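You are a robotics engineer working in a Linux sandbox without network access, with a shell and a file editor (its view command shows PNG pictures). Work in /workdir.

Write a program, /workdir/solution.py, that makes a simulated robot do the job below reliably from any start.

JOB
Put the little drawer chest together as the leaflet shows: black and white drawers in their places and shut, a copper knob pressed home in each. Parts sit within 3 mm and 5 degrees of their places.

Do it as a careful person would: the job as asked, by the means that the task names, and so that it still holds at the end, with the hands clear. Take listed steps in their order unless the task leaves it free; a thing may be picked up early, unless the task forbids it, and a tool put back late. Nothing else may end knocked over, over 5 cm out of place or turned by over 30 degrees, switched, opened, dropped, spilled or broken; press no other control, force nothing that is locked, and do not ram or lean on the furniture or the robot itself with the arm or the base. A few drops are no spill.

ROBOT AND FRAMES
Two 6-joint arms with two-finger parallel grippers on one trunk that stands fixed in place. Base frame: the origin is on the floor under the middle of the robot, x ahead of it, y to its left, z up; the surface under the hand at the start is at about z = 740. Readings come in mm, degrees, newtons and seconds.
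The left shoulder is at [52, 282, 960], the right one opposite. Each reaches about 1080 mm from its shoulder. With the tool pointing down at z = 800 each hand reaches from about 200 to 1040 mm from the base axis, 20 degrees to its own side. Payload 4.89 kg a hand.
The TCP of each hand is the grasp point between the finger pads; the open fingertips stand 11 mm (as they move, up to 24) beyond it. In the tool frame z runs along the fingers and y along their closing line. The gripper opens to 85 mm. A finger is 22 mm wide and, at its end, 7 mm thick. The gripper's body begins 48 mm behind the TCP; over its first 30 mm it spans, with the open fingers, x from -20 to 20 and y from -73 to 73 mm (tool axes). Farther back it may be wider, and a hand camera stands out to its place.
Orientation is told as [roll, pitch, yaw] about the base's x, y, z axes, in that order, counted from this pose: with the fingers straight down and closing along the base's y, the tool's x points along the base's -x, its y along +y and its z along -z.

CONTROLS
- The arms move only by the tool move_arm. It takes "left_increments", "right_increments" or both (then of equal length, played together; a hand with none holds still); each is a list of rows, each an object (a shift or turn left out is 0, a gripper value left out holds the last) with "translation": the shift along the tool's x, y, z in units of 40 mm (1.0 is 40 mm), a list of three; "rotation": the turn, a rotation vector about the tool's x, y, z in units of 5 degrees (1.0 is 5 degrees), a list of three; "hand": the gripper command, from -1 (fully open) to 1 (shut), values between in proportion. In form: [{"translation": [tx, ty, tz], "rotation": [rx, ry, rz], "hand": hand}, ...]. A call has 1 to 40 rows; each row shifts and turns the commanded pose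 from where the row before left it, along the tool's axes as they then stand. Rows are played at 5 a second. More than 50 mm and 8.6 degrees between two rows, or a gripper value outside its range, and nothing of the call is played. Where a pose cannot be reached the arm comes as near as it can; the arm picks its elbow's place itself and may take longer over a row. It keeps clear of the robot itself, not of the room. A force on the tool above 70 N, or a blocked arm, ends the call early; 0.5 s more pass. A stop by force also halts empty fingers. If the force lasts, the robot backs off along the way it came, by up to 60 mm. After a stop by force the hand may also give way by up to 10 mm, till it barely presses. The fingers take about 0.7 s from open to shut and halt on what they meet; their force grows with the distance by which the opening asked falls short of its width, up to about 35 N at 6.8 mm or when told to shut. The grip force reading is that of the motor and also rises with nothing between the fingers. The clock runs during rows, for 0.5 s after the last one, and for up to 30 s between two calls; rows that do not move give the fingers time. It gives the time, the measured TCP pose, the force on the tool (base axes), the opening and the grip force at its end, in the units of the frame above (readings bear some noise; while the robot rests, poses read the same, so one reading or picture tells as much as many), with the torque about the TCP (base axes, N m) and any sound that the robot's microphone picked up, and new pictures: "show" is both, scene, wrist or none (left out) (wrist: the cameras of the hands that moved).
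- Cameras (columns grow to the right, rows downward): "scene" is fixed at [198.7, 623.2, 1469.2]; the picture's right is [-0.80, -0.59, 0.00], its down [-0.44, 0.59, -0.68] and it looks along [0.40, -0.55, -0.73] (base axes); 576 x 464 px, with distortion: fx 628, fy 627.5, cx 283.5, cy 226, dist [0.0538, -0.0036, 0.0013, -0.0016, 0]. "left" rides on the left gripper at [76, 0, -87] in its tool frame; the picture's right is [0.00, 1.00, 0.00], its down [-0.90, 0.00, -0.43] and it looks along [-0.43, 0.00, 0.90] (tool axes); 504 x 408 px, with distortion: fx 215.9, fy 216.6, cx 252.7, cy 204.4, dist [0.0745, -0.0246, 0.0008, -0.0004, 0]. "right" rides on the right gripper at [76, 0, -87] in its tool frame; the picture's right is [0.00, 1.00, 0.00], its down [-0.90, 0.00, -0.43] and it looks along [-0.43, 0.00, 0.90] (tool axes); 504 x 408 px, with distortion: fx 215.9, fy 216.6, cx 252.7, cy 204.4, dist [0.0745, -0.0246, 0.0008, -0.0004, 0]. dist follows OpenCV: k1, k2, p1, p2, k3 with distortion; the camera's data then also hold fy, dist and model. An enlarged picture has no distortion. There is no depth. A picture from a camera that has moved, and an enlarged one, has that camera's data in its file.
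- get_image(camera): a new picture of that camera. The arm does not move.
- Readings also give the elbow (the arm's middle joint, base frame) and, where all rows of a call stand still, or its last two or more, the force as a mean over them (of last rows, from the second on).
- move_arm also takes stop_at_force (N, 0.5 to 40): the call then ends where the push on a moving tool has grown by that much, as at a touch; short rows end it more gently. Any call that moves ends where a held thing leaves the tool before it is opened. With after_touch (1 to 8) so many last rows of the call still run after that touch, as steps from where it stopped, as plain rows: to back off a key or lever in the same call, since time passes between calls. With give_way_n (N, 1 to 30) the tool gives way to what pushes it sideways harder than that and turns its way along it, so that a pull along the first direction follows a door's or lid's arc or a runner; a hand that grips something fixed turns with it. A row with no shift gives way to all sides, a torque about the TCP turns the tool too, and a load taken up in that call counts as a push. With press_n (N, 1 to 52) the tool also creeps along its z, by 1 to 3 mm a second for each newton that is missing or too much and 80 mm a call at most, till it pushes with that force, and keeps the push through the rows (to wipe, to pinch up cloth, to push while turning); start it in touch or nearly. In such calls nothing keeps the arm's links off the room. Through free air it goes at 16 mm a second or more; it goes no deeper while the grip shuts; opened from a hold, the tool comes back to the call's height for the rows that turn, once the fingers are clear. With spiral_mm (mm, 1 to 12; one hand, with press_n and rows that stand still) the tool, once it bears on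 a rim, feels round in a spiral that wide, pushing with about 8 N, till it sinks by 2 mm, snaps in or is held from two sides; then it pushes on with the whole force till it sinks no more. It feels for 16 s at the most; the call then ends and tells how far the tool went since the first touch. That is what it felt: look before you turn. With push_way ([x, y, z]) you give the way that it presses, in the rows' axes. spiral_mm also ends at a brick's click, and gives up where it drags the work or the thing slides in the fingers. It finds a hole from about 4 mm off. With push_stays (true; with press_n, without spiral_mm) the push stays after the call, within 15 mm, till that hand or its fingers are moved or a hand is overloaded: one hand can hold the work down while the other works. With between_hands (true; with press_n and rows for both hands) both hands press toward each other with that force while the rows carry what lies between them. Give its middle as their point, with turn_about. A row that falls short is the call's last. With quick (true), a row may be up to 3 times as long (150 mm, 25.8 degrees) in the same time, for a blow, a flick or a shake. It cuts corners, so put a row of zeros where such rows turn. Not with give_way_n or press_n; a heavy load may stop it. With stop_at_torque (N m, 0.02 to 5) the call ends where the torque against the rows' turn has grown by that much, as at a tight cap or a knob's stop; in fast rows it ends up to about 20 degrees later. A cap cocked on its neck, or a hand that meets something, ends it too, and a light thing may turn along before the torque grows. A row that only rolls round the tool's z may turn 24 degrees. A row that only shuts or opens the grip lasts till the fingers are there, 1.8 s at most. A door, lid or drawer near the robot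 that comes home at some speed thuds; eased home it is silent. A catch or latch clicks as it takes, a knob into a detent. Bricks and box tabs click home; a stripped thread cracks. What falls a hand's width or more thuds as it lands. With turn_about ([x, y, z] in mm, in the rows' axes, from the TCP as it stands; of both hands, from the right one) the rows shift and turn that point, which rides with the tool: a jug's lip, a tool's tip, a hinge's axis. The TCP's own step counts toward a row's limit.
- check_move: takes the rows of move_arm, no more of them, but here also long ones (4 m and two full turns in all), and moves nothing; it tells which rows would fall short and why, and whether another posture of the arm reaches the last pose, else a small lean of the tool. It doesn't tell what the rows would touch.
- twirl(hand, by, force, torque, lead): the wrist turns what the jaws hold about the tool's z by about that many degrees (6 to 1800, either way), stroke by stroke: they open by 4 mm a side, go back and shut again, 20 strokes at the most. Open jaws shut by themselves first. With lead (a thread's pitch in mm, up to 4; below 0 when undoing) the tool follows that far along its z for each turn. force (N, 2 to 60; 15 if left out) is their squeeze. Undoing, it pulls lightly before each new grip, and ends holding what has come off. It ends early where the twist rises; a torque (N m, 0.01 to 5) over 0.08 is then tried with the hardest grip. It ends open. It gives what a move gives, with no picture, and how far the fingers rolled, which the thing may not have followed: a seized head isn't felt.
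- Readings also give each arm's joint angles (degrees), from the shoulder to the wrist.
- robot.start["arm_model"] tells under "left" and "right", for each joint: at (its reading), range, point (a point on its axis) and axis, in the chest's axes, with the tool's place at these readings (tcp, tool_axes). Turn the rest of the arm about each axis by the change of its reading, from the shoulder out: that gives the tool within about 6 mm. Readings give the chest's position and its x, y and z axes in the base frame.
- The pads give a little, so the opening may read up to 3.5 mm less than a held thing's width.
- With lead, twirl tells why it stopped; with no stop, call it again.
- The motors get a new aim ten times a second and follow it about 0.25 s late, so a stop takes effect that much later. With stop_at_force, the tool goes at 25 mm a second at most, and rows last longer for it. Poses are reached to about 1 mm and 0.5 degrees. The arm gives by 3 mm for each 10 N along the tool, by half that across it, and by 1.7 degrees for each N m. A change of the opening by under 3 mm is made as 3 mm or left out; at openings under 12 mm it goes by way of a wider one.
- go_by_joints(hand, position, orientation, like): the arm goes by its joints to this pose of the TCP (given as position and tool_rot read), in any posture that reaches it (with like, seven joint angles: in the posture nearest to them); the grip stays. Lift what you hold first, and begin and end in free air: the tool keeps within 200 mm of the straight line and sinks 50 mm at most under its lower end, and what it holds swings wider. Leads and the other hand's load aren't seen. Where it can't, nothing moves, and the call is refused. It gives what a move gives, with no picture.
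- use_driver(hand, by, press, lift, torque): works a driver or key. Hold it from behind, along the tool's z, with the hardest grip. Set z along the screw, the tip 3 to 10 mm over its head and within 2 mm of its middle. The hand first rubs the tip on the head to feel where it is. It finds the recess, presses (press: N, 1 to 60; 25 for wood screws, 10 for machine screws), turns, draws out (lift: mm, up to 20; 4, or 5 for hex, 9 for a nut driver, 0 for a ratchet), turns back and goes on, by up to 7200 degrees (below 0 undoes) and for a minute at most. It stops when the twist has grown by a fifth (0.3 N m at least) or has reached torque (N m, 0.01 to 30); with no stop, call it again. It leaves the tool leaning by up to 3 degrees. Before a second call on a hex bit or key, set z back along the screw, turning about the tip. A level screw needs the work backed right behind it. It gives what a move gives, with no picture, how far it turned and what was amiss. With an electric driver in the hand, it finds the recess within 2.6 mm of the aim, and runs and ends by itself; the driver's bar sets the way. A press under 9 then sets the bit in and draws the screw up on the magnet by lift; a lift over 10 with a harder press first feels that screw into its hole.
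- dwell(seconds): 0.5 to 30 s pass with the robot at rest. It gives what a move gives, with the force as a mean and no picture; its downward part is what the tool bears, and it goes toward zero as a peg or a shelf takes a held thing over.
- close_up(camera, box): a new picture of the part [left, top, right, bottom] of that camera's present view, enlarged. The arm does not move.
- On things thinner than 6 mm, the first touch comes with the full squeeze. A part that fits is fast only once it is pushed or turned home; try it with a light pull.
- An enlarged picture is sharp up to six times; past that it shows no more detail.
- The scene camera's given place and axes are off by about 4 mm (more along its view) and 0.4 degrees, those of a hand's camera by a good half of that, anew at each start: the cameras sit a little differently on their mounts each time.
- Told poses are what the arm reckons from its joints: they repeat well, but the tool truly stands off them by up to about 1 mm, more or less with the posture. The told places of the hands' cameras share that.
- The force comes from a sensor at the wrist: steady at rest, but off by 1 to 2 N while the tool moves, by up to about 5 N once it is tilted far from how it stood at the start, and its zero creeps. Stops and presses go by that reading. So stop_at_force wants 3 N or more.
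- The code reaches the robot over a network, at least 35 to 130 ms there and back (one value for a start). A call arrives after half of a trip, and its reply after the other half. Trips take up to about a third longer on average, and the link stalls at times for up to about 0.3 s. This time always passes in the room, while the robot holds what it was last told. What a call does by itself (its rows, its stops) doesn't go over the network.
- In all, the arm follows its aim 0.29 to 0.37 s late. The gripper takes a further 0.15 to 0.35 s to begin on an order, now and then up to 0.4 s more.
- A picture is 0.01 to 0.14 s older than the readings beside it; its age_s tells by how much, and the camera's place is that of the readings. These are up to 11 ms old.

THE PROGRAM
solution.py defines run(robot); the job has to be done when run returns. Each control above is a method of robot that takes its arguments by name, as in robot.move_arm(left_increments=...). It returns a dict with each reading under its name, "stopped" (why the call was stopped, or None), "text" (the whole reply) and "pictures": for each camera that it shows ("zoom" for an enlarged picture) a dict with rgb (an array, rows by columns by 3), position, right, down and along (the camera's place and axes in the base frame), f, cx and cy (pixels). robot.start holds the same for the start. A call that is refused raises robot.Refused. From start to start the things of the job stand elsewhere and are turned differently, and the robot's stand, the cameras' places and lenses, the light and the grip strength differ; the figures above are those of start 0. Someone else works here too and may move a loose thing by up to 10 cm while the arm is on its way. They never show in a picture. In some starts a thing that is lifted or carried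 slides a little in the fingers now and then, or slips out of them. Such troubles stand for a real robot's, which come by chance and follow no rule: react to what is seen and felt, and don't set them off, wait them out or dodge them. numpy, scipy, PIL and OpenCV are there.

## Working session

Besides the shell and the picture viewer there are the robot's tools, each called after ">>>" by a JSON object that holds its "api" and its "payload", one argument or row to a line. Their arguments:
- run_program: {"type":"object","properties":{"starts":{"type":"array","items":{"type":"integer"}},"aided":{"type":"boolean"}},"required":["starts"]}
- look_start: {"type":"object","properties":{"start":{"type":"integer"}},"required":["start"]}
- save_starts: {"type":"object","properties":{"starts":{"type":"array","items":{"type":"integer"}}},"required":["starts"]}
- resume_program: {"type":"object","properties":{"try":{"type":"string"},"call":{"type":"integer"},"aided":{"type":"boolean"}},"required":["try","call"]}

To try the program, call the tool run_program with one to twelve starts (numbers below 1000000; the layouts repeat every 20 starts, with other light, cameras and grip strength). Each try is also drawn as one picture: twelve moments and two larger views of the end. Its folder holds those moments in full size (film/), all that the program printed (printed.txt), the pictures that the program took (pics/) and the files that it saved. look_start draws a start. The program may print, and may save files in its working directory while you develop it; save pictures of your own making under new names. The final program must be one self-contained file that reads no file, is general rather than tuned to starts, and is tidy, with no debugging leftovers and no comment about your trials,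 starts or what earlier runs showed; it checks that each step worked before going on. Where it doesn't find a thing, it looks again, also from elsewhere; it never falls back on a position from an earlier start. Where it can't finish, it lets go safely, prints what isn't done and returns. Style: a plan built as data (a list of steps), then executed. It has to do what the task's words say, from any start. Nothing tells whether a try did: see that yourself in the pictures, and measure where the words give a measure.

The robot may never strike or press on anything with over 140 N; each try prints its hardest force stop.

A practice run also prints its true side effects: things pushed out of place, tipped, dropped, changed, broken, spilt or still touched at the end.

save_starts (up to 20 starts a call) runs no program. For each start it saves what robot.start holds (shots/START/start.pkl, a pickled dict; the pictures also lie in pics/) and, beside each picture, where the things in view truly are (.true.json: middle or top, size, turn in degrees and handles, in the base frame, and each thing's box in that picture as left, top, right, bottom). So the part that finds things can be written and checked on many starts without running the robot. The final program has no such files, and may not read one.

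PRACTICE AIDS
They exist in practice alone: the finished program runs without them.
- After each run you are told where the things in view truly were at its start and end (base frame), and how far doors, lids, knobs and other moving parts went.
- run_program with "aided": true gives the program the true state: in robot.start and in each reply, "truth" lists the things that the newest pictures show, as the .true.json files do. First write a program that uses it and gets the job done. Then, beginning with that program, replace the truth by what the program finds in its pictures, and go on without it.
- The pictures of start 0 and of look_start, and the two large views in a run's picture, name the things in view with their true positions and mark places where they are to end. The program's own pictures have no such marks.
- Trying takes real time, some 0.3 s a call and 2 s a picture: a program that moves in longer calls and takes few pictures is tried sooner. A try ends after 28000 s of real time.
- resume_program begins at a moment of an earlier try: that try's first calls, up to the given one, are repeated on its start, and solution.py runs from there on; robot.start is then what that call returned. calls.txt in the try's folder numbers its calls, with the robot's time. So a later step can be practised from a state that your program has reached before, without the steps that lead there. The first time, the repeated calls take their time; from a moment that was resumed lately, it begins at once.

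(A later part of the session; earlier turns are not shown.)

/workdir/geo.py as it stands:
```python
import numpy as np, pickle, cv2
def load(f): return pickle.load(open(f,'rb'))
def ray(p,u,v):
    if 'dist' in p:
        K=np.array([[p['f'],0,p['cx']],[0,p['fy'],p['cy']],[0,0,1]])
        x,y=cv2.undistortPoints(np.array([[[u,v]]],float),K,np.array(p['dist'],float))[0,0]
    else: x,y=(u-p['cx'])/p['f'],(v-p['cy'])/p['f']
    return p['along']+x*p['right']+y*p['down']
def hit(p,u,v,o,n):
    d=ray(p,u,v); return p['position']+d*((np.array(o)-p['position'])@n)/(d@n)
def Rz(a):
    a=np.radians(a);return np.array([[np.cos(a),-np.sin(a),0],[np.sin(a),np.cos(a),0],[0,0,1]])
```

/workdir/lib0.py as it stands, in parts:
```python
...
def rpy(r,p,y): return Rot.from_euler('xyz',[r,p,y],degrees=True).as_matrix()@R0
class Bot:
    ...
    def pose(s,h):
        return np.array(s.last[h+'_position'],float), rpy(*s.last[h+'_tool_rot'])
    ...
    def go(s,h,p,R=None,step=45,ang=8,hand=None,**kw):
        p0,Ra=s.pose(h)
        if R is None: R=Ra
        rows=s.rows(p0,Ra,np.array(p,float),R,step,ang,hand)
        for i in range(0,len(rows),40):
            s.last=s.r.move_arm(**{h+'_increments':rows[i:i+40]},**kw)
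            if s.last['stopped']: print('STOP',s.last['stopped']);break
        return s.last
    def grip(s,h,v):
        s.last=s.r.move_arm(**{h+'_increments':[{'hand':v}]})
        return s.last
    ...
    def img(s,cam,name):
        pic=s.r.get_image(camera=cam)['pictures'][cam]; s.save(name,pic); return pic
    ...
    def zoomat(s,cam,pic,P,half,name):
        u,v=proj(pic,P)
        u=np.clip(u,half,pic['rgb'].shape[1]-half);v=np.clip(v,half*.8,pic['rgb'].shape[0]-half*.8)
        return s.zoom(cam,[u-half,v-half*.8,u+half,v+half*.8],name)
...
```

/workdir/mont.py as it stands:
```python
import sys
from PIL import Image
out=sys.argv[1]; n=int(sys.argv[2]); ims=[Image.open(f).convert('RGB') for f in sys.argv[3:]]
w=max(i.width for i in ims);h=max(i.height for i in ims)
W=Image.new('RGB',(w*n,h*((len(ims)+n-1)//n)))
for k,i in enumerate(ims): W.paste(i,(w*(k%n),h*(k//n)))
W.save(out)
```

View /workdir/v/m.png

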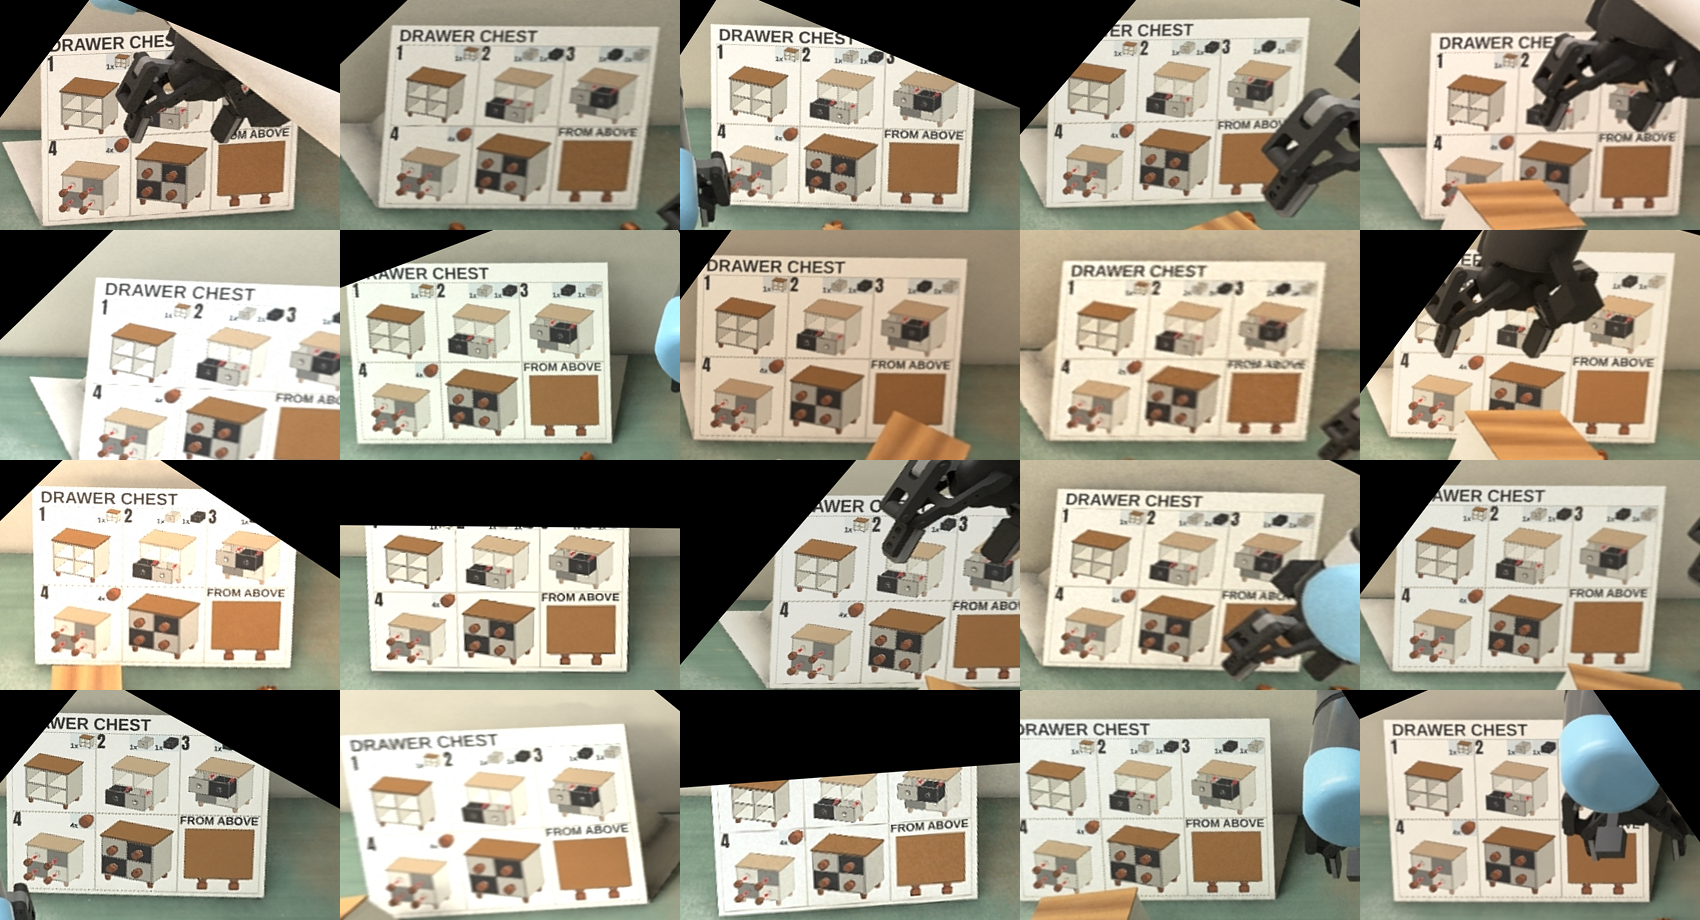

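View /workdir/v/m2.png

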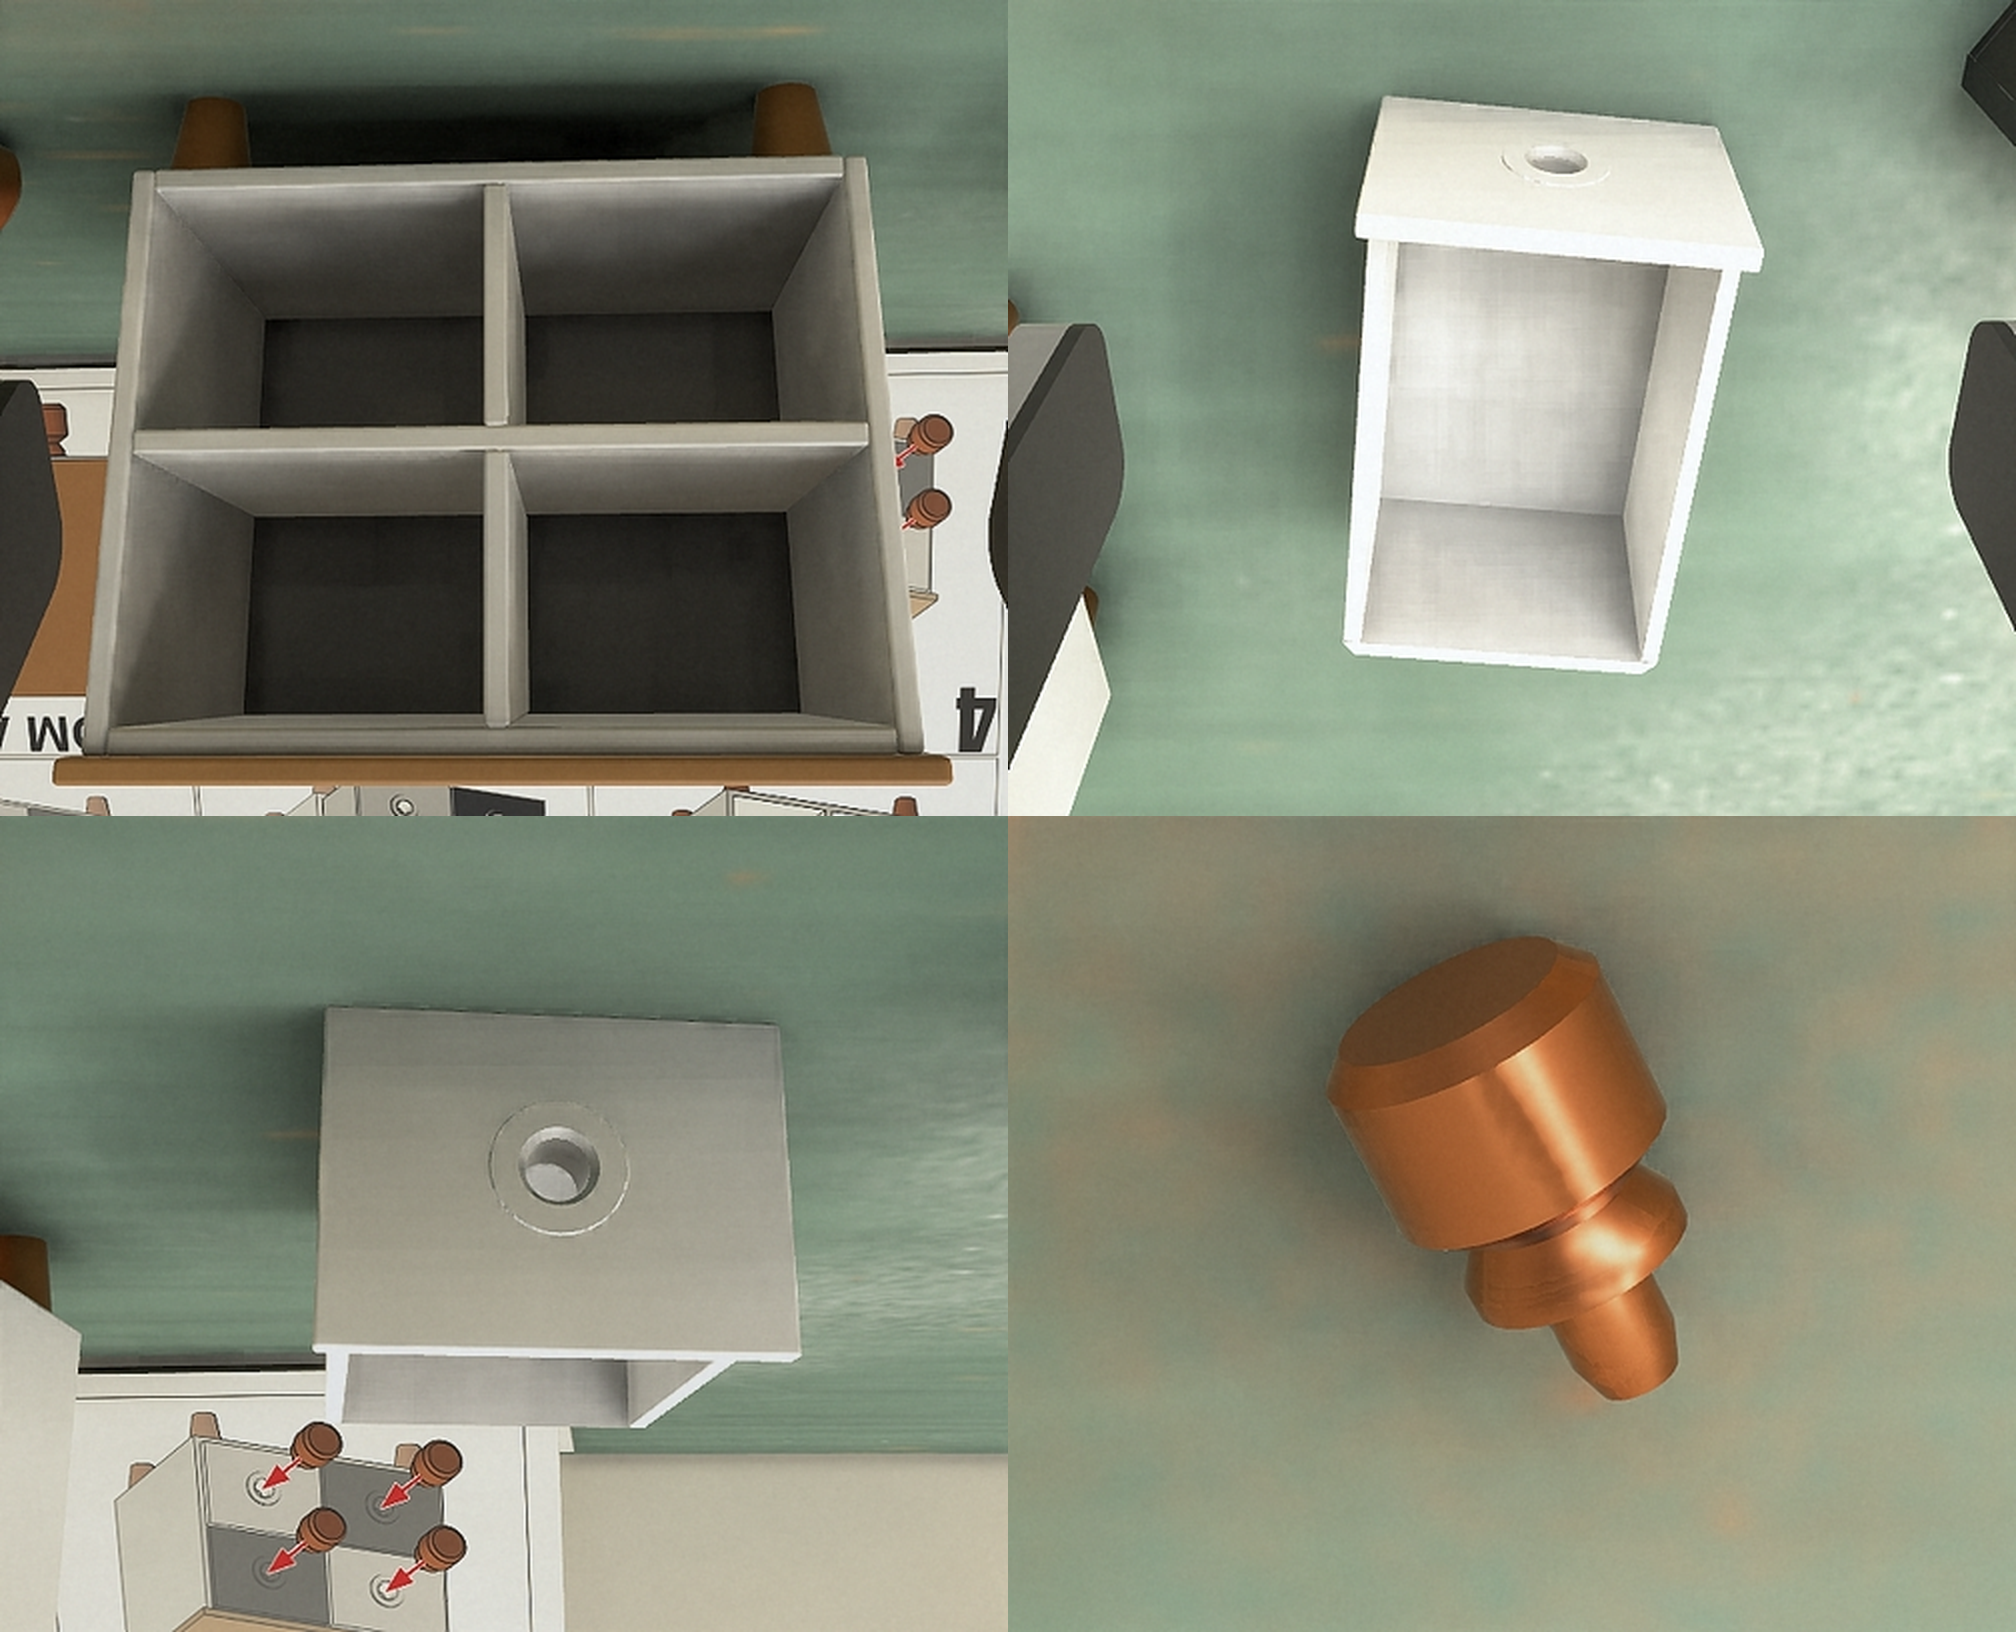

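```bash
cd /workdir; python - <<'E'
from geo import *
np.set_printoptions(precision=1,suppress=True)
D='/workdir/runs/003_start17/'
p=load(D+'frontz.pkl')
R=Rz(-87+90) # local x = into chest (back), y = left
c=np.array([674,208,740.])
def h(u,v,x): return R.T@(hit(p,(u+.5)/2-.5,(v+.5)/2-.5,c+R@[x,0,0],R[:,0])-c)
print('top',h(53,785,-50.5),h(952,783,-50.5),h(53,759,-50.5))
for x in (-45,-43):
  print(x)
  for n,(u,v) in dict(obl=(133,171),obr=(866,156),otl=(84,752),otr=(923,752),c1a=(156,192),c1b=(484,185),c1c=(484,426),c1d=(135,431),c2a=(505,184),c2b=(843,177),c2c=(866,422),c3a=(133,450),c3b=(484,449),c3c=(486,727),c3d=(107,728),c4a=(508,448),c4b=(868,445),c4c=(897,727)).items(): print(n,h(u,v,x),end='; ')
  print()
print('back',h(265,320,42),h(772,312,42),h(246,713,42),h(800,712,42))
print('feet',h(216,97,-38),h(787,83,-38))
p=load(D+'dr2z.pkl'); R=Rz(-96+90); c=np.array([639,361,740.])
def h2(u,v,x): return h(u,v-816,x)
for n,(u,v) in dict(a=(326,1007),b=(779,1024),c=(800,1355),d=(314,1345),hc=(559,1165),hl=(519,1165),hr=(599,1165),il=(526,1168),ir=(591,1170),rl=(489,1167),rr=(629,1170)).items(): print(n,h2(u,v,-47),end='; ')
print()
p=load(D+'drz.pkl')
def hz(u,v,z): return R.T@(hit(p,(u-1008+.5)/2-.5,(v+.5)/2-.5,[0,0,740+z],np.array([0,0,1.]))-c)
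print('plate top',hz(1356,214,44.5),hz(1763,249,44.5),hz(1355,235,44.5),hz(1759,271,44.5),'bottom',hz(1385,96,0),hz(1717,127,0))
for z in (38,40,42): print(z,hz(1368,239,z),hz(1740,271,z),hz(1344,645,z),hz(1659,662,z),hz(1352,655,z),hz(1645,674,z),hz(1384,243,z),hz(1362,641,z))
p=load(D+'knobz.pkl'); R=Rz(25); c=np.array([440,230,740.])
for n,(u,v) in dict(h0=(1327,1090),h1=(1600,968),h2=(1400,1230),h3=(1666,1110),c0=(1466,1295),c1=(1686,1210),p0=(1556,1327),p1=(1654,1275),p2=(1590,1385),p3=(1677,1350),tip=(1640,1393),f0=(1339,1050),f1=(1556,948)).items(): print(n,hz(u,v-816,10),end='; ')
E
```

```text
top [-50.5 -65.1 113. ] [-50.5  66.9 112.3] [-50.5 -65.5 109.4]
-45
obl [-45.  -63.8  13.4]; obr [-45.   64.4  13. ]; otl [-45.  -62.7 108.7]; otr [-45.   64.4 108.4]; c1a [-45.  -59.4  17.5]; c1b [-45.   -1.7  17.2]; c1c [-45.   -1.5  59.1]; c1d [-45.  -59.3  59.5]; c2a [-45.   2.  17.]; c2b [-45.   60.2  16.8]; c2c [-45.   60.4  59. ]; c3a [-45.  -59.3  62.6]; c3b [-45.   -1.5  62.9]; c3c [-45.  -1. 105.]; c3d [-45.  -59.5 105.3]; c4a [-45.    2.4  62.7]; c4b [-45.   60.3  62.7]; c4c [-45.   60.9 104.9]; 
-43
obl [-43.  -64.5  12.7]; obr [-43.   64.9  12.2]; otl [-43.  -63.4 108.8]; otr [-43.   64.9 108.5]; c1a [-43.  -60.   16.7]; c1b [-43.   -1.8  16.4]; c1c [-43.   -1.6  58.8]; c1d [-43.  -59.9  59.1]; c2a [-43.    1.9  16.3]; c2b [-43.   60.6  16. ]; c2c [-43.   60.8  58.6]; c3a [-43.  -60.   62.3]; c3b [-43.   -1.6  62.5]; c3c [-43.   -1.1 105.1]; c3d [-43.  -60.1 105.3]; c4a [-43.    2.4  62.4]; c4b [-43.   60.8  62.4]; c4c [-43.   61.4 105. ]; 
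back [ 42.  -58.5  18.3] [42.  59.8 17.8] [ 42.  -57.5 104.7] [ 42.   60.  104.4]
feet [-38.  -51.9  -3.6] [-38.   53.1  -4.2]
a [-47.  -28.3  -2. ]; b [-47.   31.   -2.4]; c [-47.   31.   41.5]; d [-47.  -28.1  41.6]; hc [-47.    1.5  18.1]; hl [-47.   -3.5  18.3]; hr [-47.    6.6  17.9]; il [-47.   -2.6  18.7]; ir [-47.    5.6  18.6]; rl [-47.   -7.3  18.7]; rr [-47.   10.4  18.5]; 
plate top [-50.2 -28.   44.5] [-50.3  30.3  44.5] [-46.8 -28.   44.5] [-46.6  30.4  44.5] bottom [-49.6 -28.    0. ] [-49.5  30.6   0. ]
38 [-42.6 -26.6  38. ] [-42.6  29.5  38. ] [ 40.7 -26.8  38. ] [39.4 29.7 38. ] [ 43.  -25.3  38. ] [42.6 27.6 38. ] [-42.2 -24.2  38. ] [ 39.4 -23.7  38. ]
40 [-43.8 -26.5  40. ] [-43.8  28.9  40. ] [ 38.5 -26.7  40. ] [37.2 29.1 40. ] [ 40.8 -25.1  40. ] [40.4 27.1 40. ] [-43.3 -24.1  40. ] [ 37.2 -23.6  40. ]
42 [-44.9 -26.3  42. ] [-44.9  28.4  42. ] [ 36.3 -26.5  42. ] [35.1 28.6 42. ] [ 38.5 -25.   42. ] [38.2 26.6 42. ] [-44.5 -24.   42. ] [ 35.  -23.4  42. ]
h0 [-14.9  -7.1  10. ]; h1 [-15.1  12.6  10. ]; h2 [-3.8 -7.2 10. ]; h3 [-4.2 12.5 10. ]; c0 [ 2.5 -5.3 10. ]; c1 [ 3.  10.8 10. ]; p0 [ 7.4 -0.8 10. ]; p1 [ 6.6  6.9 10. ]; p2 [12.5 -0.6 10. ]; p3 [12.5  6.  10. ]; tip [14.5  2.3 10. ]; f0 [-17.1  -5.1  10. ]; f1 [-17.5  10.6  10. ]; 
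```

```bash
cd /workdir; cat >> lib0.py <<'E'
def tr(b,name):
    r=b.r.get_image(camera='scene')
    return [(t['centre'],t['yaw'],t['tilt'],t['foot_top_z']) for t in r['truth'] if name in t['name']]
def show(b,h,tag=''):
    r=b.last; print(tag,r['t'],r[h+'_position'],r[h+'_tool_rot'],'F',r[h+'_ft_force'],'T',r[h+'_wrist_torque'],'gap',r[h+'_finger_gap'],r[h+'_finger_force'],r['stopped'], [l for l in r['text'].split('\n') if not l.startswith(('left','right','chest','t:'))])
E
cat lib0.py > solution.py; cat >> solution.py <<'E'
def run(robot):
    b=Bot(robot)
    c,yaw,_,_=tr(b,'chest')[0]
    b.go('right',[500,-400,1100])
    h='left'
    ty=(yaw+90+90)%180-90
    b.go(h,[c[0],c[1],950],rpy(0,0,ty)); show(b,h)
    b.go(h,[c[0],c[1],875],rpy(0,0,ty)); show(b,h)
    b.go(h,[c[0],c[1],855],step=2,stop_at_force=4); show(b,h,'touch')
    for f,d in ((6,-30),(15,-30),(30,-30)):
        b.last=robot.move_arm(left_increments=[{}]*4+[{'rotation':[0,0,-d/5/10]}]*10+[{}]*2,press_n=f); show(b,h,f'press{f}')
        print(tr(b,'chest'))
    b.last=robot.move_arm(left_increments=[{'translation':[0.1,0,0]}]*8+[{}]*2,press_n=15); show(b,h,f'slide')
    print(tr(b,'chest'))
    b.last=robot.move_arm(left_increments=[{'rotation':[0,0,-1.5]}]*12+[{}]*2,press_n=15); show(b,h,f'fast')
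    print(tr(b,'chest'))
    p,R=b.pose(h); b.go(h,p+[0,0,60]); show(b,h)
    print(tr(b,'chest'))
E
```

```text
(no output)
```

>>> {"api": "run_program", "payload": {
  "starts": [11],
  "aided": true
}}

```text
start 11: the program ran to its end; ended at 27 s after 17 calls; force stops 0; side effects: none; picture: runs/004_start11/film.png
truly, at the start (base frame, mm): chest frame middle [618.0, 79.0, 798.0], turned 127.0 degrees; black mini drawer middle [565.0, 371.0, 762.0], turned -123.0 degrees; white mini drawer middle [475.0, 238.0, 762.0], turned -98.0 degrees; white mini drawer middle [557.0, -68.0, 762.0], turned -90.0 degrees; black mini drawer middle [432.0, -111.0, 762.0], turned -92.0 degrees; copper knob middle [461.0, 78.0, 750.0], turned -153.0 degrees; copper knob middle [787.0, -251.0, 750.0], turned -37.0 degrees; copper knob middle [745.0, 1.0, 750.0], turned 47.0 degrees; copper knob middle [692.0, 204.0, 750.0], turned -134.0 degrees; knob block middle [690.0, -150.0, 748.0], turned -90.0 degrees
truly, at the end (base frame, mm): chest frame middle [599.0, 104.0, 798.0], turned 130.0 degrees; black mini drawer middle [565.0, 371.0, 762.0], turned -123.0 degrees; white mini drawer middle [475.0, 238.0, 762.0], turned -98.0 degrees; white mini drawer middle [557.0, -68.0, 762.0], turned -90.0 degrees; black mini drawer middle [432.0, -111.0, 762.0], turned -92.0 degrees; copper knob middle [461.0, 78.0, 750.0], turned -153.0 degrees; copper knob middle [787.0, -251.0, 750.0], turned -37.0 degrees; copper knob middle [745.0, 1.0, 750.0], turned 47.0 degrees; copper knob middle [692.0, 204.0, 750.0], turned -134.0 degrees; drawer chest leaflet middle [889.0, 90.0, 873.0], turned -90.0 degrees; knob block middle [690.0, -150.0, 748.0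], turned -90.0 degrees; ball cage middle [560.0, -510.0, 752.0], turned -80.0 degrees; steel ball middle [702.0, -451.0, 762.0], turned 90.0 degrees; steel ball middle [702.0, -497.0, 762.0], turned 90.0 degrees; steel ball middle [702.0, -543.0, 762.0], turned 90.0 degrees; steel ball middle [748.0, -451.0, 762.0], turned 90.0 degrees
 4.4 [617.7, 78.7, 949.6] [-0.1, 0.0, 37.0] F [-1.0, -0.8, 0.2] T [0.12, -0.12, 0.01] gap 85.1 0.0 None []
 5.5 [618.1, 79.2, 875.0] [0.1, 0.0, 36.9] F [-0.5, -0.1, 0.3] T [0.01, -0.06, -0.01] gap 85.1 0.1 None []
STOP stopped in row 7 (left hand): the force on the tool changed by as much as was asked; the commanded pose now lies on the row's line, as far along as the tool got
touch 7.5 [618.2, 79.7, 866.7] [0.0, 0.0, 36.9] F [-0.6, -0.7, 1.2] T [0.07, -0.08, 0.01] gap 85.1 0.1 stopped in row 7 (left hand): the force on the tool changed by as much as was asked; the commanded pose now lies on the row's line, as far along as the tool got ["stopped in row 7 (left hand): the force on the tool changed by as much as was asked; the commanded pose now lies on the row's line, as far along as the tool got"]
press6 11.4 [618.2, 79.4, 866.6] [0.0, -0.1, 7.3] F [-1.5, -0.1, 6.7] T [0.08, -0.01, 0.13] gap 85.1 0.5 None []
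[([618.0, 79.0, 798.0], 101.0, 0, [740.0, 856.0]), ([889.0, 90.0, 873.0], -90.0, 0, [740.0, 1005.0])]
press15 15.4 [619.2, 79.0, 866.5] [0.0, -0.2, -22.4] F [-0.8, -0.4, 14.8] T [0.12, 0.03, 0.35] gap 85.8 0.0 None []
[([619.0, 79.0, 798.0], 71.0, 0, [740.0, 856.0]), ([889.0, 90.0, 873.0], -90.0, 0, [740.0, 1005.0])]
press30 19.4 [620.2, 78.2, 866.5] [0.0, -0.1, -51.9] F [-0.7, -1.2, 29.4] T [0.04, 0.11, 0.61] gap 85.8 1.0 None []
[([620.0, 79.0, 798.0], 42.0, 0, [740.0, 856.0]), ([889.0, 90.0, 873.0], -90.0, 0, [740.0, 1005.0])]
slide 22.2 [600.8, 103.1, 866.5] [0.0, -0.2, -53.0] F [3.5, -4.0, 15.0] T [0.02, 0.13, 0.01] gap 85.8 1.4 None []
[([601.0, 104.0, 798.0], 41.0, 0, [740.0, 856.0]), ([889.0, 90.0, 873.0], -90.0, 0, [740.0, 1005.0])]
fast 25.8 [599.9, 104.6, 866.7] [0.0, -0.2, 36.3] F [0.1, 0.9, 13.2] T [0.08, 0.06, -0.29] gap 85.8 0.0 None []
[([599.0, 104.0, 798.0], 130.0, 0, [740.0, 856.0]), ([889.0, 90.0, 873.0], -90.0, 0, [740.0, 1005.0])]
 27.0 [599.3, 105.6, 919.5] [0.1, 0.0, 37.1] F [-0.5, -0.4, -0.6] T [0.06, -0.08, -0.01] gap 85.1 0.1 None []
[([599.0, 104.0, 798.0], 130.0, 0, [740.0, 856.0]), ([889.0, 90.0, 873.0], -90.0, 0, [740.0, 1005.0])]
```

```bash
cd /workdir; cat $(ls -d runs/* | tail -1)/printed.txt
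```

```text
 4.4 [617.7, 78.7, 949.6] [-0.1, 0.0, 37.0] F [-1.0, -0.8, 0.2] T [0.12, -0.12, 0.01] gap 85.1 0.0 None []
 5.5 [618.1, 79.2, 875.0] [0.1, 0.0, 36.9] F [-0.5, -0.1, 0.3] T [0.01, -0.06, -0.01] gap 85.1 0.1 None []
STOP stopped in row 7 (left hand): the force on the tool changed by as much as was asked; the commanded pose now lies on the row's line, as far along as the tool got
touch 7.5 [618.2, 79.7, 866.7] [0.0, 0.0, 36.9] F [-0.6, -0.7, 1.2] T [0.07, -0.08, 0.01] gap 85.1 0.1 stopped in row 7 (left hand): the force on the tool changed by as much as was asked; the commanded pose now lies on the row's line, as far along as the tool got ["stopped in row 7 (left hand): the force on the tool changed by as much as was asked; the commanded pose now lies on the row's line, as far along as the tool got"]
press6 11.4 [618.2, 79.4, 866.6] [0.0, -0.1, 7.3] F [-1.5, -0.1, 6.7] T [0.08, -0.01, 0.13] gap 85.1 0.5 None []
[([618.0, 79.0, 798.0], 101.0, 0, [740.0, 856.0]), ([889.0, 90.0, 873.0], -90.0, 0, [740.0, 1005.0])]
press15 15.4 [619.2, 79.0, 866.5] [0.0, -0.2, -22.4] F [-0.8, -0.4, 14.8] T [0.12, 0.03, 0.35] gap 85.8 0.0 None []
[([619.0, 79.0, 798.0], 71.0, 0, [740.0, 856.0]), ([889.0, 90.0, 873.0], -90.0, 0, [740.0, 1005.0])]
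press30 19.4 [620.2, 78.2, 866.5] [0.0, -0.1, -51.9] F [-0.7, -1.2, 29.4] T [0.04, 0.11, 0.61] gap 85.8 1.0 None []
[([620.0, 79.0, 798.0], 42.0, 0, [740.0, 856.0]), ([889.0, 90.0, 873.0], -90.0, 0, [740.0, 1005.0])]
slide 22.2 [600.8, 103.1, 866.5] [0.0, -0.2, -53.0] F [3.5, -4.0, 15.0] T [0.02, 0.13, 0.01] gap 85.8 1.4 None []
[([601.0, 104.0, 798.0], 41.0, 0, [740.0, 856.0]), ([889.0, 90.0, 873.0], -90.0, 0, [740.0, 1005.0])]
fast 25.8 [599.9, 104.6, 866.7] [0.0, -0.2, 36.3] F [0.1, 0.9, 13.2] T [0.08, 0.06, -0.29] gap 85.8 0.0 None []
[([599.0, 104.0, 798.0], 130.0, 0, [740.0, 856.0]), ([889.0, 90.0, 873.0], -90.0, 0, [740.0, 1005.0])]
 27.0 [599.3, 105.6, 919.5] [0.1, 0.0, 37.1] F [-0.5, -0.4, -0.6] T [0.06, -0.08, -0.01] gap 85.1 0.1 None []
[([599.0, 104.0, 798.0], 130.0, 0, [740.0, 856.0]), ([889.0, 90.0, 873.0], -90.0, 0, [740.0, 1005.0])]
```

```bash
cd /workdir; cat >> lib0.py <<'E'
def Rz(a): return Rot.from_euler('z',a,degrees=True).as_matrix()
def tipz(gap): return 10.2+np.sqrt(57.15**2-(gap/2-4.9)**2)-43
def cmd(gap): return float(np.clip(1-2*gap/85,-1,1))
def fine(b,h,p,R=None,**kw):
    b.go(h,p,R,**kw)
    b.last=b.r.dwell(seconds=0.5)
    b.go(h,p,R)
def trs(b,name,cam='scene'):
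    r=b.r.get_image(camera=cam)
    return [t for t in r['truth'] if name in t['name']]
E
cat lib0.py > solution.py; cat >> solution.py <<'E'
def run(robot):
    b=Bot(robot)
    T=robot.start['truth']
    ch=[t for t in T if t['name']=='chest frame'][0]
    C=np.array([*ch['centre'][:2],740.]); cy=ch['yaw']+90; RC=Rz(cy)
    # fingertip length against the table
    h='left'
    b.go(h,[400,420,800],rpy(0,0,0))
    for g in (85,55,20,0):
        b.go(h,[400,420,775],hand=cmd(g)); b.grip(h,cmd(g)); b.go(h,[400,420,740],step=1.5,stop_at_force=4); show(b,h,f'table {g}')
    b.go(h,[400,420,900],hand=-1)
    # backstop
    g='right'; Rb=rpy(0,20,cy)
    def back(y,z,x=48):
        corner=C+RC@[x,y,z]
        return corner-Rb@[11,0,tipz(40)-2]
    b.go(g,back(31,40)+[25,0,170],Rb,hand=cmd(40)); show(b,g)
    b.go(g,back(31,40)+[15,0,0],stop_at_force=8); show(b,g)
    b.go(g,back(31,40),step=3); show(b,g,'back')
    print(tr(b,'chest frame'))
    d=[t for t in T if t['name'].startswith('black') and t['centre'][1]>200][0]
    D=np.array([*d['centre'][:2],740.]); dy=d['yaw']+90
    Rg=rpy(0,-25,0)
    tip=np.array([-24,0,14.]); tcp=tip-Rg[:,2]*tipz(55)
    b.go(h,D+Rz(dy)@tcp+[0,0,80],Rz(dy)@Rg); 
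    fine(b,h,D+Rz(dy)@tcp,Rz(dy)@Rg); show(b,h,'at')
    b.img(h,'a0')
    b.grip(h,1); show(b,h,'grip')
    b.img(h,'a1')
    b.go(h,D+Rz(dy)@tcp+[0,0,60]); show(b,h,'lift')
    pre=np.array([-45-47-10,31,19.5])
    b.go(h,C+RC@(pre+tcp+[0,0,45]),RC@Rg)
    fine(b,h,C+RC@(pre+tcp),RC@Rg); show(b,h,'pre')
    p=b.img(h,'a2'); b.zoomat(h,p,C+RC@[-50,0,50],130,'a3')
    print(trs(b,'black'))
    for x in (15,25,40,55):
        b.go(h,C+RC@(pre+tcp+[x,0,0]),step=3,stop_at_force=6); show(b,h,f'in {x}'); show(b,g)
    print(trs(b,'black'),tr(b,'chest frame'))
    b.img(h,'a4')
    b.grip(h,cmd(72))
    p,R=b.pose(h); b.go(h,p+RC@[-55,0,10]); b.grip(h,1)
    Rp=rpy(0,-45,cy)
    def push(x,y,z): return C+RC@[x,y,z]-Rp@[-11,0,tipz(0)]
    b.go(h,push(-105,31,50),Rp); show(b,h)
    b.img(h,'a5')
    for x in (-70,-55,-50,-46,-42,-38):
        b.go(h,push(x,31,50),step=3,stop_at_force=20); show(b,h,f'push {x}'); show(b,g)
    b.go(h,push(-105,31,50)); 
    print(trs(b,'black',h),tr(b,'chest frame'))
    b.grip(h,-1)
    p=b.img(h,'a6');b.zoomat(h,p,C+RC@[-50,0,50],130,'a7')
    b.img('scene','a8')
E
```

```text
(no output)
```

>>> {"api": "run_program", "payload": {
  "starts": [17],
  "aided": true
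}}

```text
start 17: the program ran to its end; ended at 76 s after 59 calls; force stops 0; side effects: none; picture: runs/005_start17/film.png
truly, at the start (base frame, mm): chest frame middle [674.0, 208.0, 798.0], turned -87.0 degrees; black mini drawer middle [562.0, 486.0, 762.0], turned -123.0 degrees; white mini drawer middle [639.0, 361.0, 762.0], turned -96.0 degrees; white mini drawer middle [632.0, 20.0, 762.0], turned -88.0 degrees; black mini drawer middle [480.0, -29.0, 762.0], turned -101.0 degrees; copper knob middle [582.0, 93.0, 750.0], turned 58.0 degrees; copper knob middle [440.0, 230.0, 750.0], turned 25.0 degrees; copper knob middle [476.0, -121.0, 750.0], turned 40.0 degrees; copper knob middle [649.0, 97.0, 750.0], turned -147.0 degrees
truly, at the end (base frame, mm): chest frame middle [686.0, 206.0, 798.0], turned -90.0 degrees; black mini drawer middle [681.0, 237.0, 782.0], turned -90.0 degrees; white mini drawer middle [639.0, 361.0, 762.0], turned -96.0 degrees; white mini drawer middle [632.0, 20.0, 762.0], turned -88.0 degrees; black mini drawer middle [480.0, -29.0, 762.0], turned -101.0 degrees; copper knob middle [582.0, 93.0, 750.0], turned 58.0 degrees; copper knob middle [476.0, -121.0, 750.0], turned 40.0 degrees; copper knob middle [649.0, 97.0, 750.0], turned -147.0 degrees; drawer chest leaflet middle [931.0, 173.0, 873.0], turned -86.0 degrees; knob block middle [740.0, -50.0, 748.0], turned -90.0 degrees
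 gap 59.7 36.8 None []
 54.6 [674.1, 167.8, 961.4] [0.7, 11.6, 2.0] F [0.1, 0.4, -0.1] T [-0.06, 0.03, -0.01] gap 40.0 0.1 None []
in 55 56.4 [592.4, 235.2, 791.1] [-0.4, -25.1, 2.9] F [-0.1, -0.6, 0.4] T [0.07, 0.01, 0.02] gap 59.7 37.0 None []
 56.4 [674.0, 167.8, 961.5] [0.7, 11.6, 2.0] F [0.2, 0.5, -0.1] T [-0.07, 0.04, -0.01] gap 40.0 0.2 None []
[{'name': 'black mini drawer', 'centre': [626.0, 237.0, 782.0], 'size': [60.0, 45.0, 94.0], 'yaw': -88.0, 'tilt': 91, 'foot_top_z': [759.0, 806.0]}, {'name': 'black mini drawer', 'centre': [480.0, -29.0, 762.0], 'size': [60.0, 45.0, 94.0], 'yaw': -101.0, 'tilt': 90, 'foot_top_z': [740.0, 784.0]}] [([676.0, 207.0, 798.0], -87.0, 0, [740.0, 856.0])]
 62.4 [542.0, 232.2, 798.9] [0.4, -44.4, 2.8] F [0.5, 0.3, 1.2] T [0.0, 0.19, -0.05] gap 0.0 27.4 None []
push -70 65.7 [578.2, 234.6, 798.9] [0.4, -44.5, 2.8] F [0.1, -0.1, 0.9] T [0.02, 0.12, -0.02] gap 0.0 27.0 None []
 65.7 [674.0, 167.8, 961.5] [0.7, 11.6, 2.0] F [0.5, 0.2, -0.4] T [-0.03, 0.1, -0.01] gap 40.0 0.0 None []
push -55 67.4 [592.2, 234.6, 799.1] [0.4, -44.5, 2.8] F [0.0, -0.1, 0.8] T [0.04, 0.1, -0.02] gap 0.0 27.7 None []
 67.4 [674.1, 167.8, 961.4] [0.7, 11.6, 2.0] F [0.4, 0.3, -0.4] T [-0.05, 0.09, 0.0] gap 40.0 0.0 None []
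push -50 68.5 [597.9, 235.1, 800.3] [0.4, -44.5, 2.8] F [-0.5, -0.5, 1.2] T [0.06, 0.16, -0.01] gap 0.0 26.7 None []
 68.5 [674.0, 167.8, 961.5] [0.7, 11.6, 2.0] F [0.4, 0.3, -0.4] T [-0.04, 0.09, 0.0] gap 40.0 0.1 None []
push -46 69.6 [601.8, 235.5, 798.8] [0.4, -44.6, 2.8] F [-0.7, -0.5, 1.9] T [0.08, 0.07, 0.03] gap 0.0 26.6 None []
 69.6 [674.0, 167.8, 961.5] [0.7, 11.6, 2.0] F [0.4, 0.2, -0.3] T [-0.03, 0.07, -0.02] gap 40.0 0.0 None []
push -42 70.7 [605.4, 235.9, 799.0] [0.4, -44.5, 2.8] F [-0.7, -0.4, 0.9] T [0.06, 0.11, 0.03] gap 0.0 27.2 None []
 70.7 [674.0, 167.8, 961.5] [0.7, 11.6, 2.0] F [0.3, 0.2, -0.4] T [-0.02, 0.06, -0.01] gap 40.0 0.1 None []
push -38 71.8 [609.4, 235.4, 799.2] [0.4, -44.5, 2.8] F [-1.2, -0.1, 1.1] T [0.03, 0.08, -0.03] gap 0.0 27.4 None []
 71.8 [674.0, 167.8, 961.5] [0.7, 11.6, 2.0] F [0.2, 0.3, -0.5] T [-0.05, 0.04, -0.01] gap 40.0 0.2 None []
[{'name': 'black mini drawer', 'centre': [681.0, 237.0, 782.0], 'size': [60.0, 45.0, 94.0], 'yaw': -90.0, 'tilt': 90, 'foot_top_z': [760.0, 804.0]}, {'name': 'black mini drawer', 'centre': [480.0, -29.0, 762.0], 'size': [60.0, 45.0, 94.0], 'yaw': -101.0, 'tilt': 90, 'foot_top_z': [740.0, 784.0]}] [([686.0, 206.0, 798.0], -90.0, 0, [740.0, 856.0])]
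```

```bash
cd /workdir; D=$(ls -d runs/* | tail -1); cut -c1-330 $D/printed.txt | head -22; cd $D; python ../../mont.py ../../v/m.png 3 a?.png
```

```text
STOP stopped in row 18 (left hand): the force on the tool changed by as much as was asked; the commanded pose now lies on the row's line, as far along as the tool got
table 85 8.5 [400.8, 419.7, 750.5] [0.0, 0.0, 0.0] F [0.0, -0.1, 0.7] T [0.02, -0.01, 0.01] gap 85.3 0.1 stopped in row 18 (left hand): the force on the tool changed by as much as was asked; the commanded pose now lies on the row's line, as far along as the tool got ["stopped in row 18 (left hand): the force on the tool changed 
STOP stopped in row 12 (left hand): the force on the tool changed by as much as was asked; the commanded pose now lies on the row's line, as far along as the tool got
table 55 14.0 [399.6, 420.2, 759.6] [0.0, 0.1, 0.0] F [0.3, -0.2, 1.3] T [0.02, 0.01, 0.01] gap 55.1 0.0 stopped in row 12 (left hand): the force on the tool changed by as much as was asked; the commanded pose now lies on the row's line, as far along as the tool got ["stopped in row 12 (left hand): the force on the tool changed 
STOP stopped in row 10 (left hand): the force on the tool changed by as much as was asked; the commanded pose now lies on the row's line, as far along as the tool got
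table 20 19.2 [399.9, 420.2, 764.0] [0.0, 0.0, 0.0] F [-0.3, 0.0, 0.5] T [0.02, -0.05, 0.01] gap 20.3 0.1 stopped in row 10 (left hand): the force on the tool changed by as much as was asked; the commanded pose now lies on the row's line, as far along as the tool got ["stopped in row 10 (left hand): the force on the tool changed
STOP stopped in row 10 (left hand): the force on the tool changed by as much as was asked; the commanded pose now lies on the row's line, as far along as the tool got
table 0 24.4 [400.1, 419.8, 764.1] [0.0, 0.0, 0.0] F [0.0, 0.1, 0.5] T [-0.02, 0.0, 0.01] gap 0.0 27.0 stopped in row 10 (left hand): the force on the tool changed by as much as was asked; the commanded pose now lies on the row's line, as far along as the tool got ["stopped in row 10 (left hand): the force on the tool changed by
 28.1 [655.4, 145.6, 1023.3] [0.1, 12.4, 2.0] F [-0.1, 0.1, -0.1] T [-0.03, 0.0, -0.01] gap 40.0 0.1 None []
 29.7 [662.0, 152.4, 1004.2] [0.2, 12.2, 2.0] F [-0.2, -0.2, 0.0] T [0.01, -0.03, -0.01] gap 40.0 0.0 None []
back 34.8 [674.3, 167.6, 961.9] [0.8, 11.6, 2.0] F [0.1, 0.0, 0.2] T [-0.02, 0.03, 0.0] gap 40.0 0.1 None []
[([674.0, 208.0, 798.0], -87.0, 0, [740.0, 856.0])]
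at 40.2 [535.2, 504.1, 771.5] [-0.1, -25.0, -33.0] F [0.0, -0.6, 0.6] T [0.13, 0.04, 0.02] gap 85.3 0.0 None []
grip 42.4 [535.1, 504.0, 771.7] [-0.1, -25.0, -33.0] F [0.1, -0.6, 0.6] T [0.15, 0.05, 0.03] gap 59.7 37.0 None []
lift 43.7 [534.0, 503.1, 831.8] [-0.1, -24.9, -32.9] F [-0.1, -0.1, -0.5] T [0.06, 0.0, 0.01] gap 59.7 36.2 None []
pre 49.0 [538.7, 231.9, 791.5] [0.1, -25.1, 3.2] F [0.0, 0.1, 0.2] T [0.01, 0.06, -0.01] gap 59.7 36.3 None []
[{'name': 'black mini drawer', 'centre': [572.0, 233.0, 782.0], 'size': [60.0, 45.0, 94.0], 'yaw': -87.0, 'tilt': 90, 'foot_top_z': [760.0, 804.0]}, {'name': 'black mini drawer', 'centre': [480.0, -29.0, 762.0], 'size': [60.0, 45.0, 94.0], 'yaw': -101.0, 'tilt': 90, 'foot_top_z': [740.0, 784.0]}]
in 15 51.2 [552.8, 232.8, 790.9] [-0.4, -25.1, 3.0] F [-0.6, 0.0, 1.0] T [0.08, 0.0, 0.04] gap 59.7 36.3 None []
 51.2 [674.0, 167.8, 961.5] [0.7, 11.6, 2.0] F [0.2, 0.3, -0.2] T [-0.05, 0.05, -0.01] gap 40.0 0.2 None []
in 25 52.7 [562.5, 233.5, 791.0] [-0.5, -25.1, 2.9] F [-0.3, -0.2, 0.3] T [0.02, 0.0, -0.01] gap 59.7 36.6 None []
 52.7 [674.0, 167.8, 961.4] [0.7, 11.6, 2.0] F [0.2, 0.3, 0.0] T [-0.06, 0.04, -0.02] gap 40.0 0.1 None []
in 40 54.6 [579.3, 234.1, 791.5] [-0.5, -25.1, 2.9] F [0.0, -0.4, 0.3] T [0.06, 0.06, 0.01] gap 59.7 36.8 None []
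```

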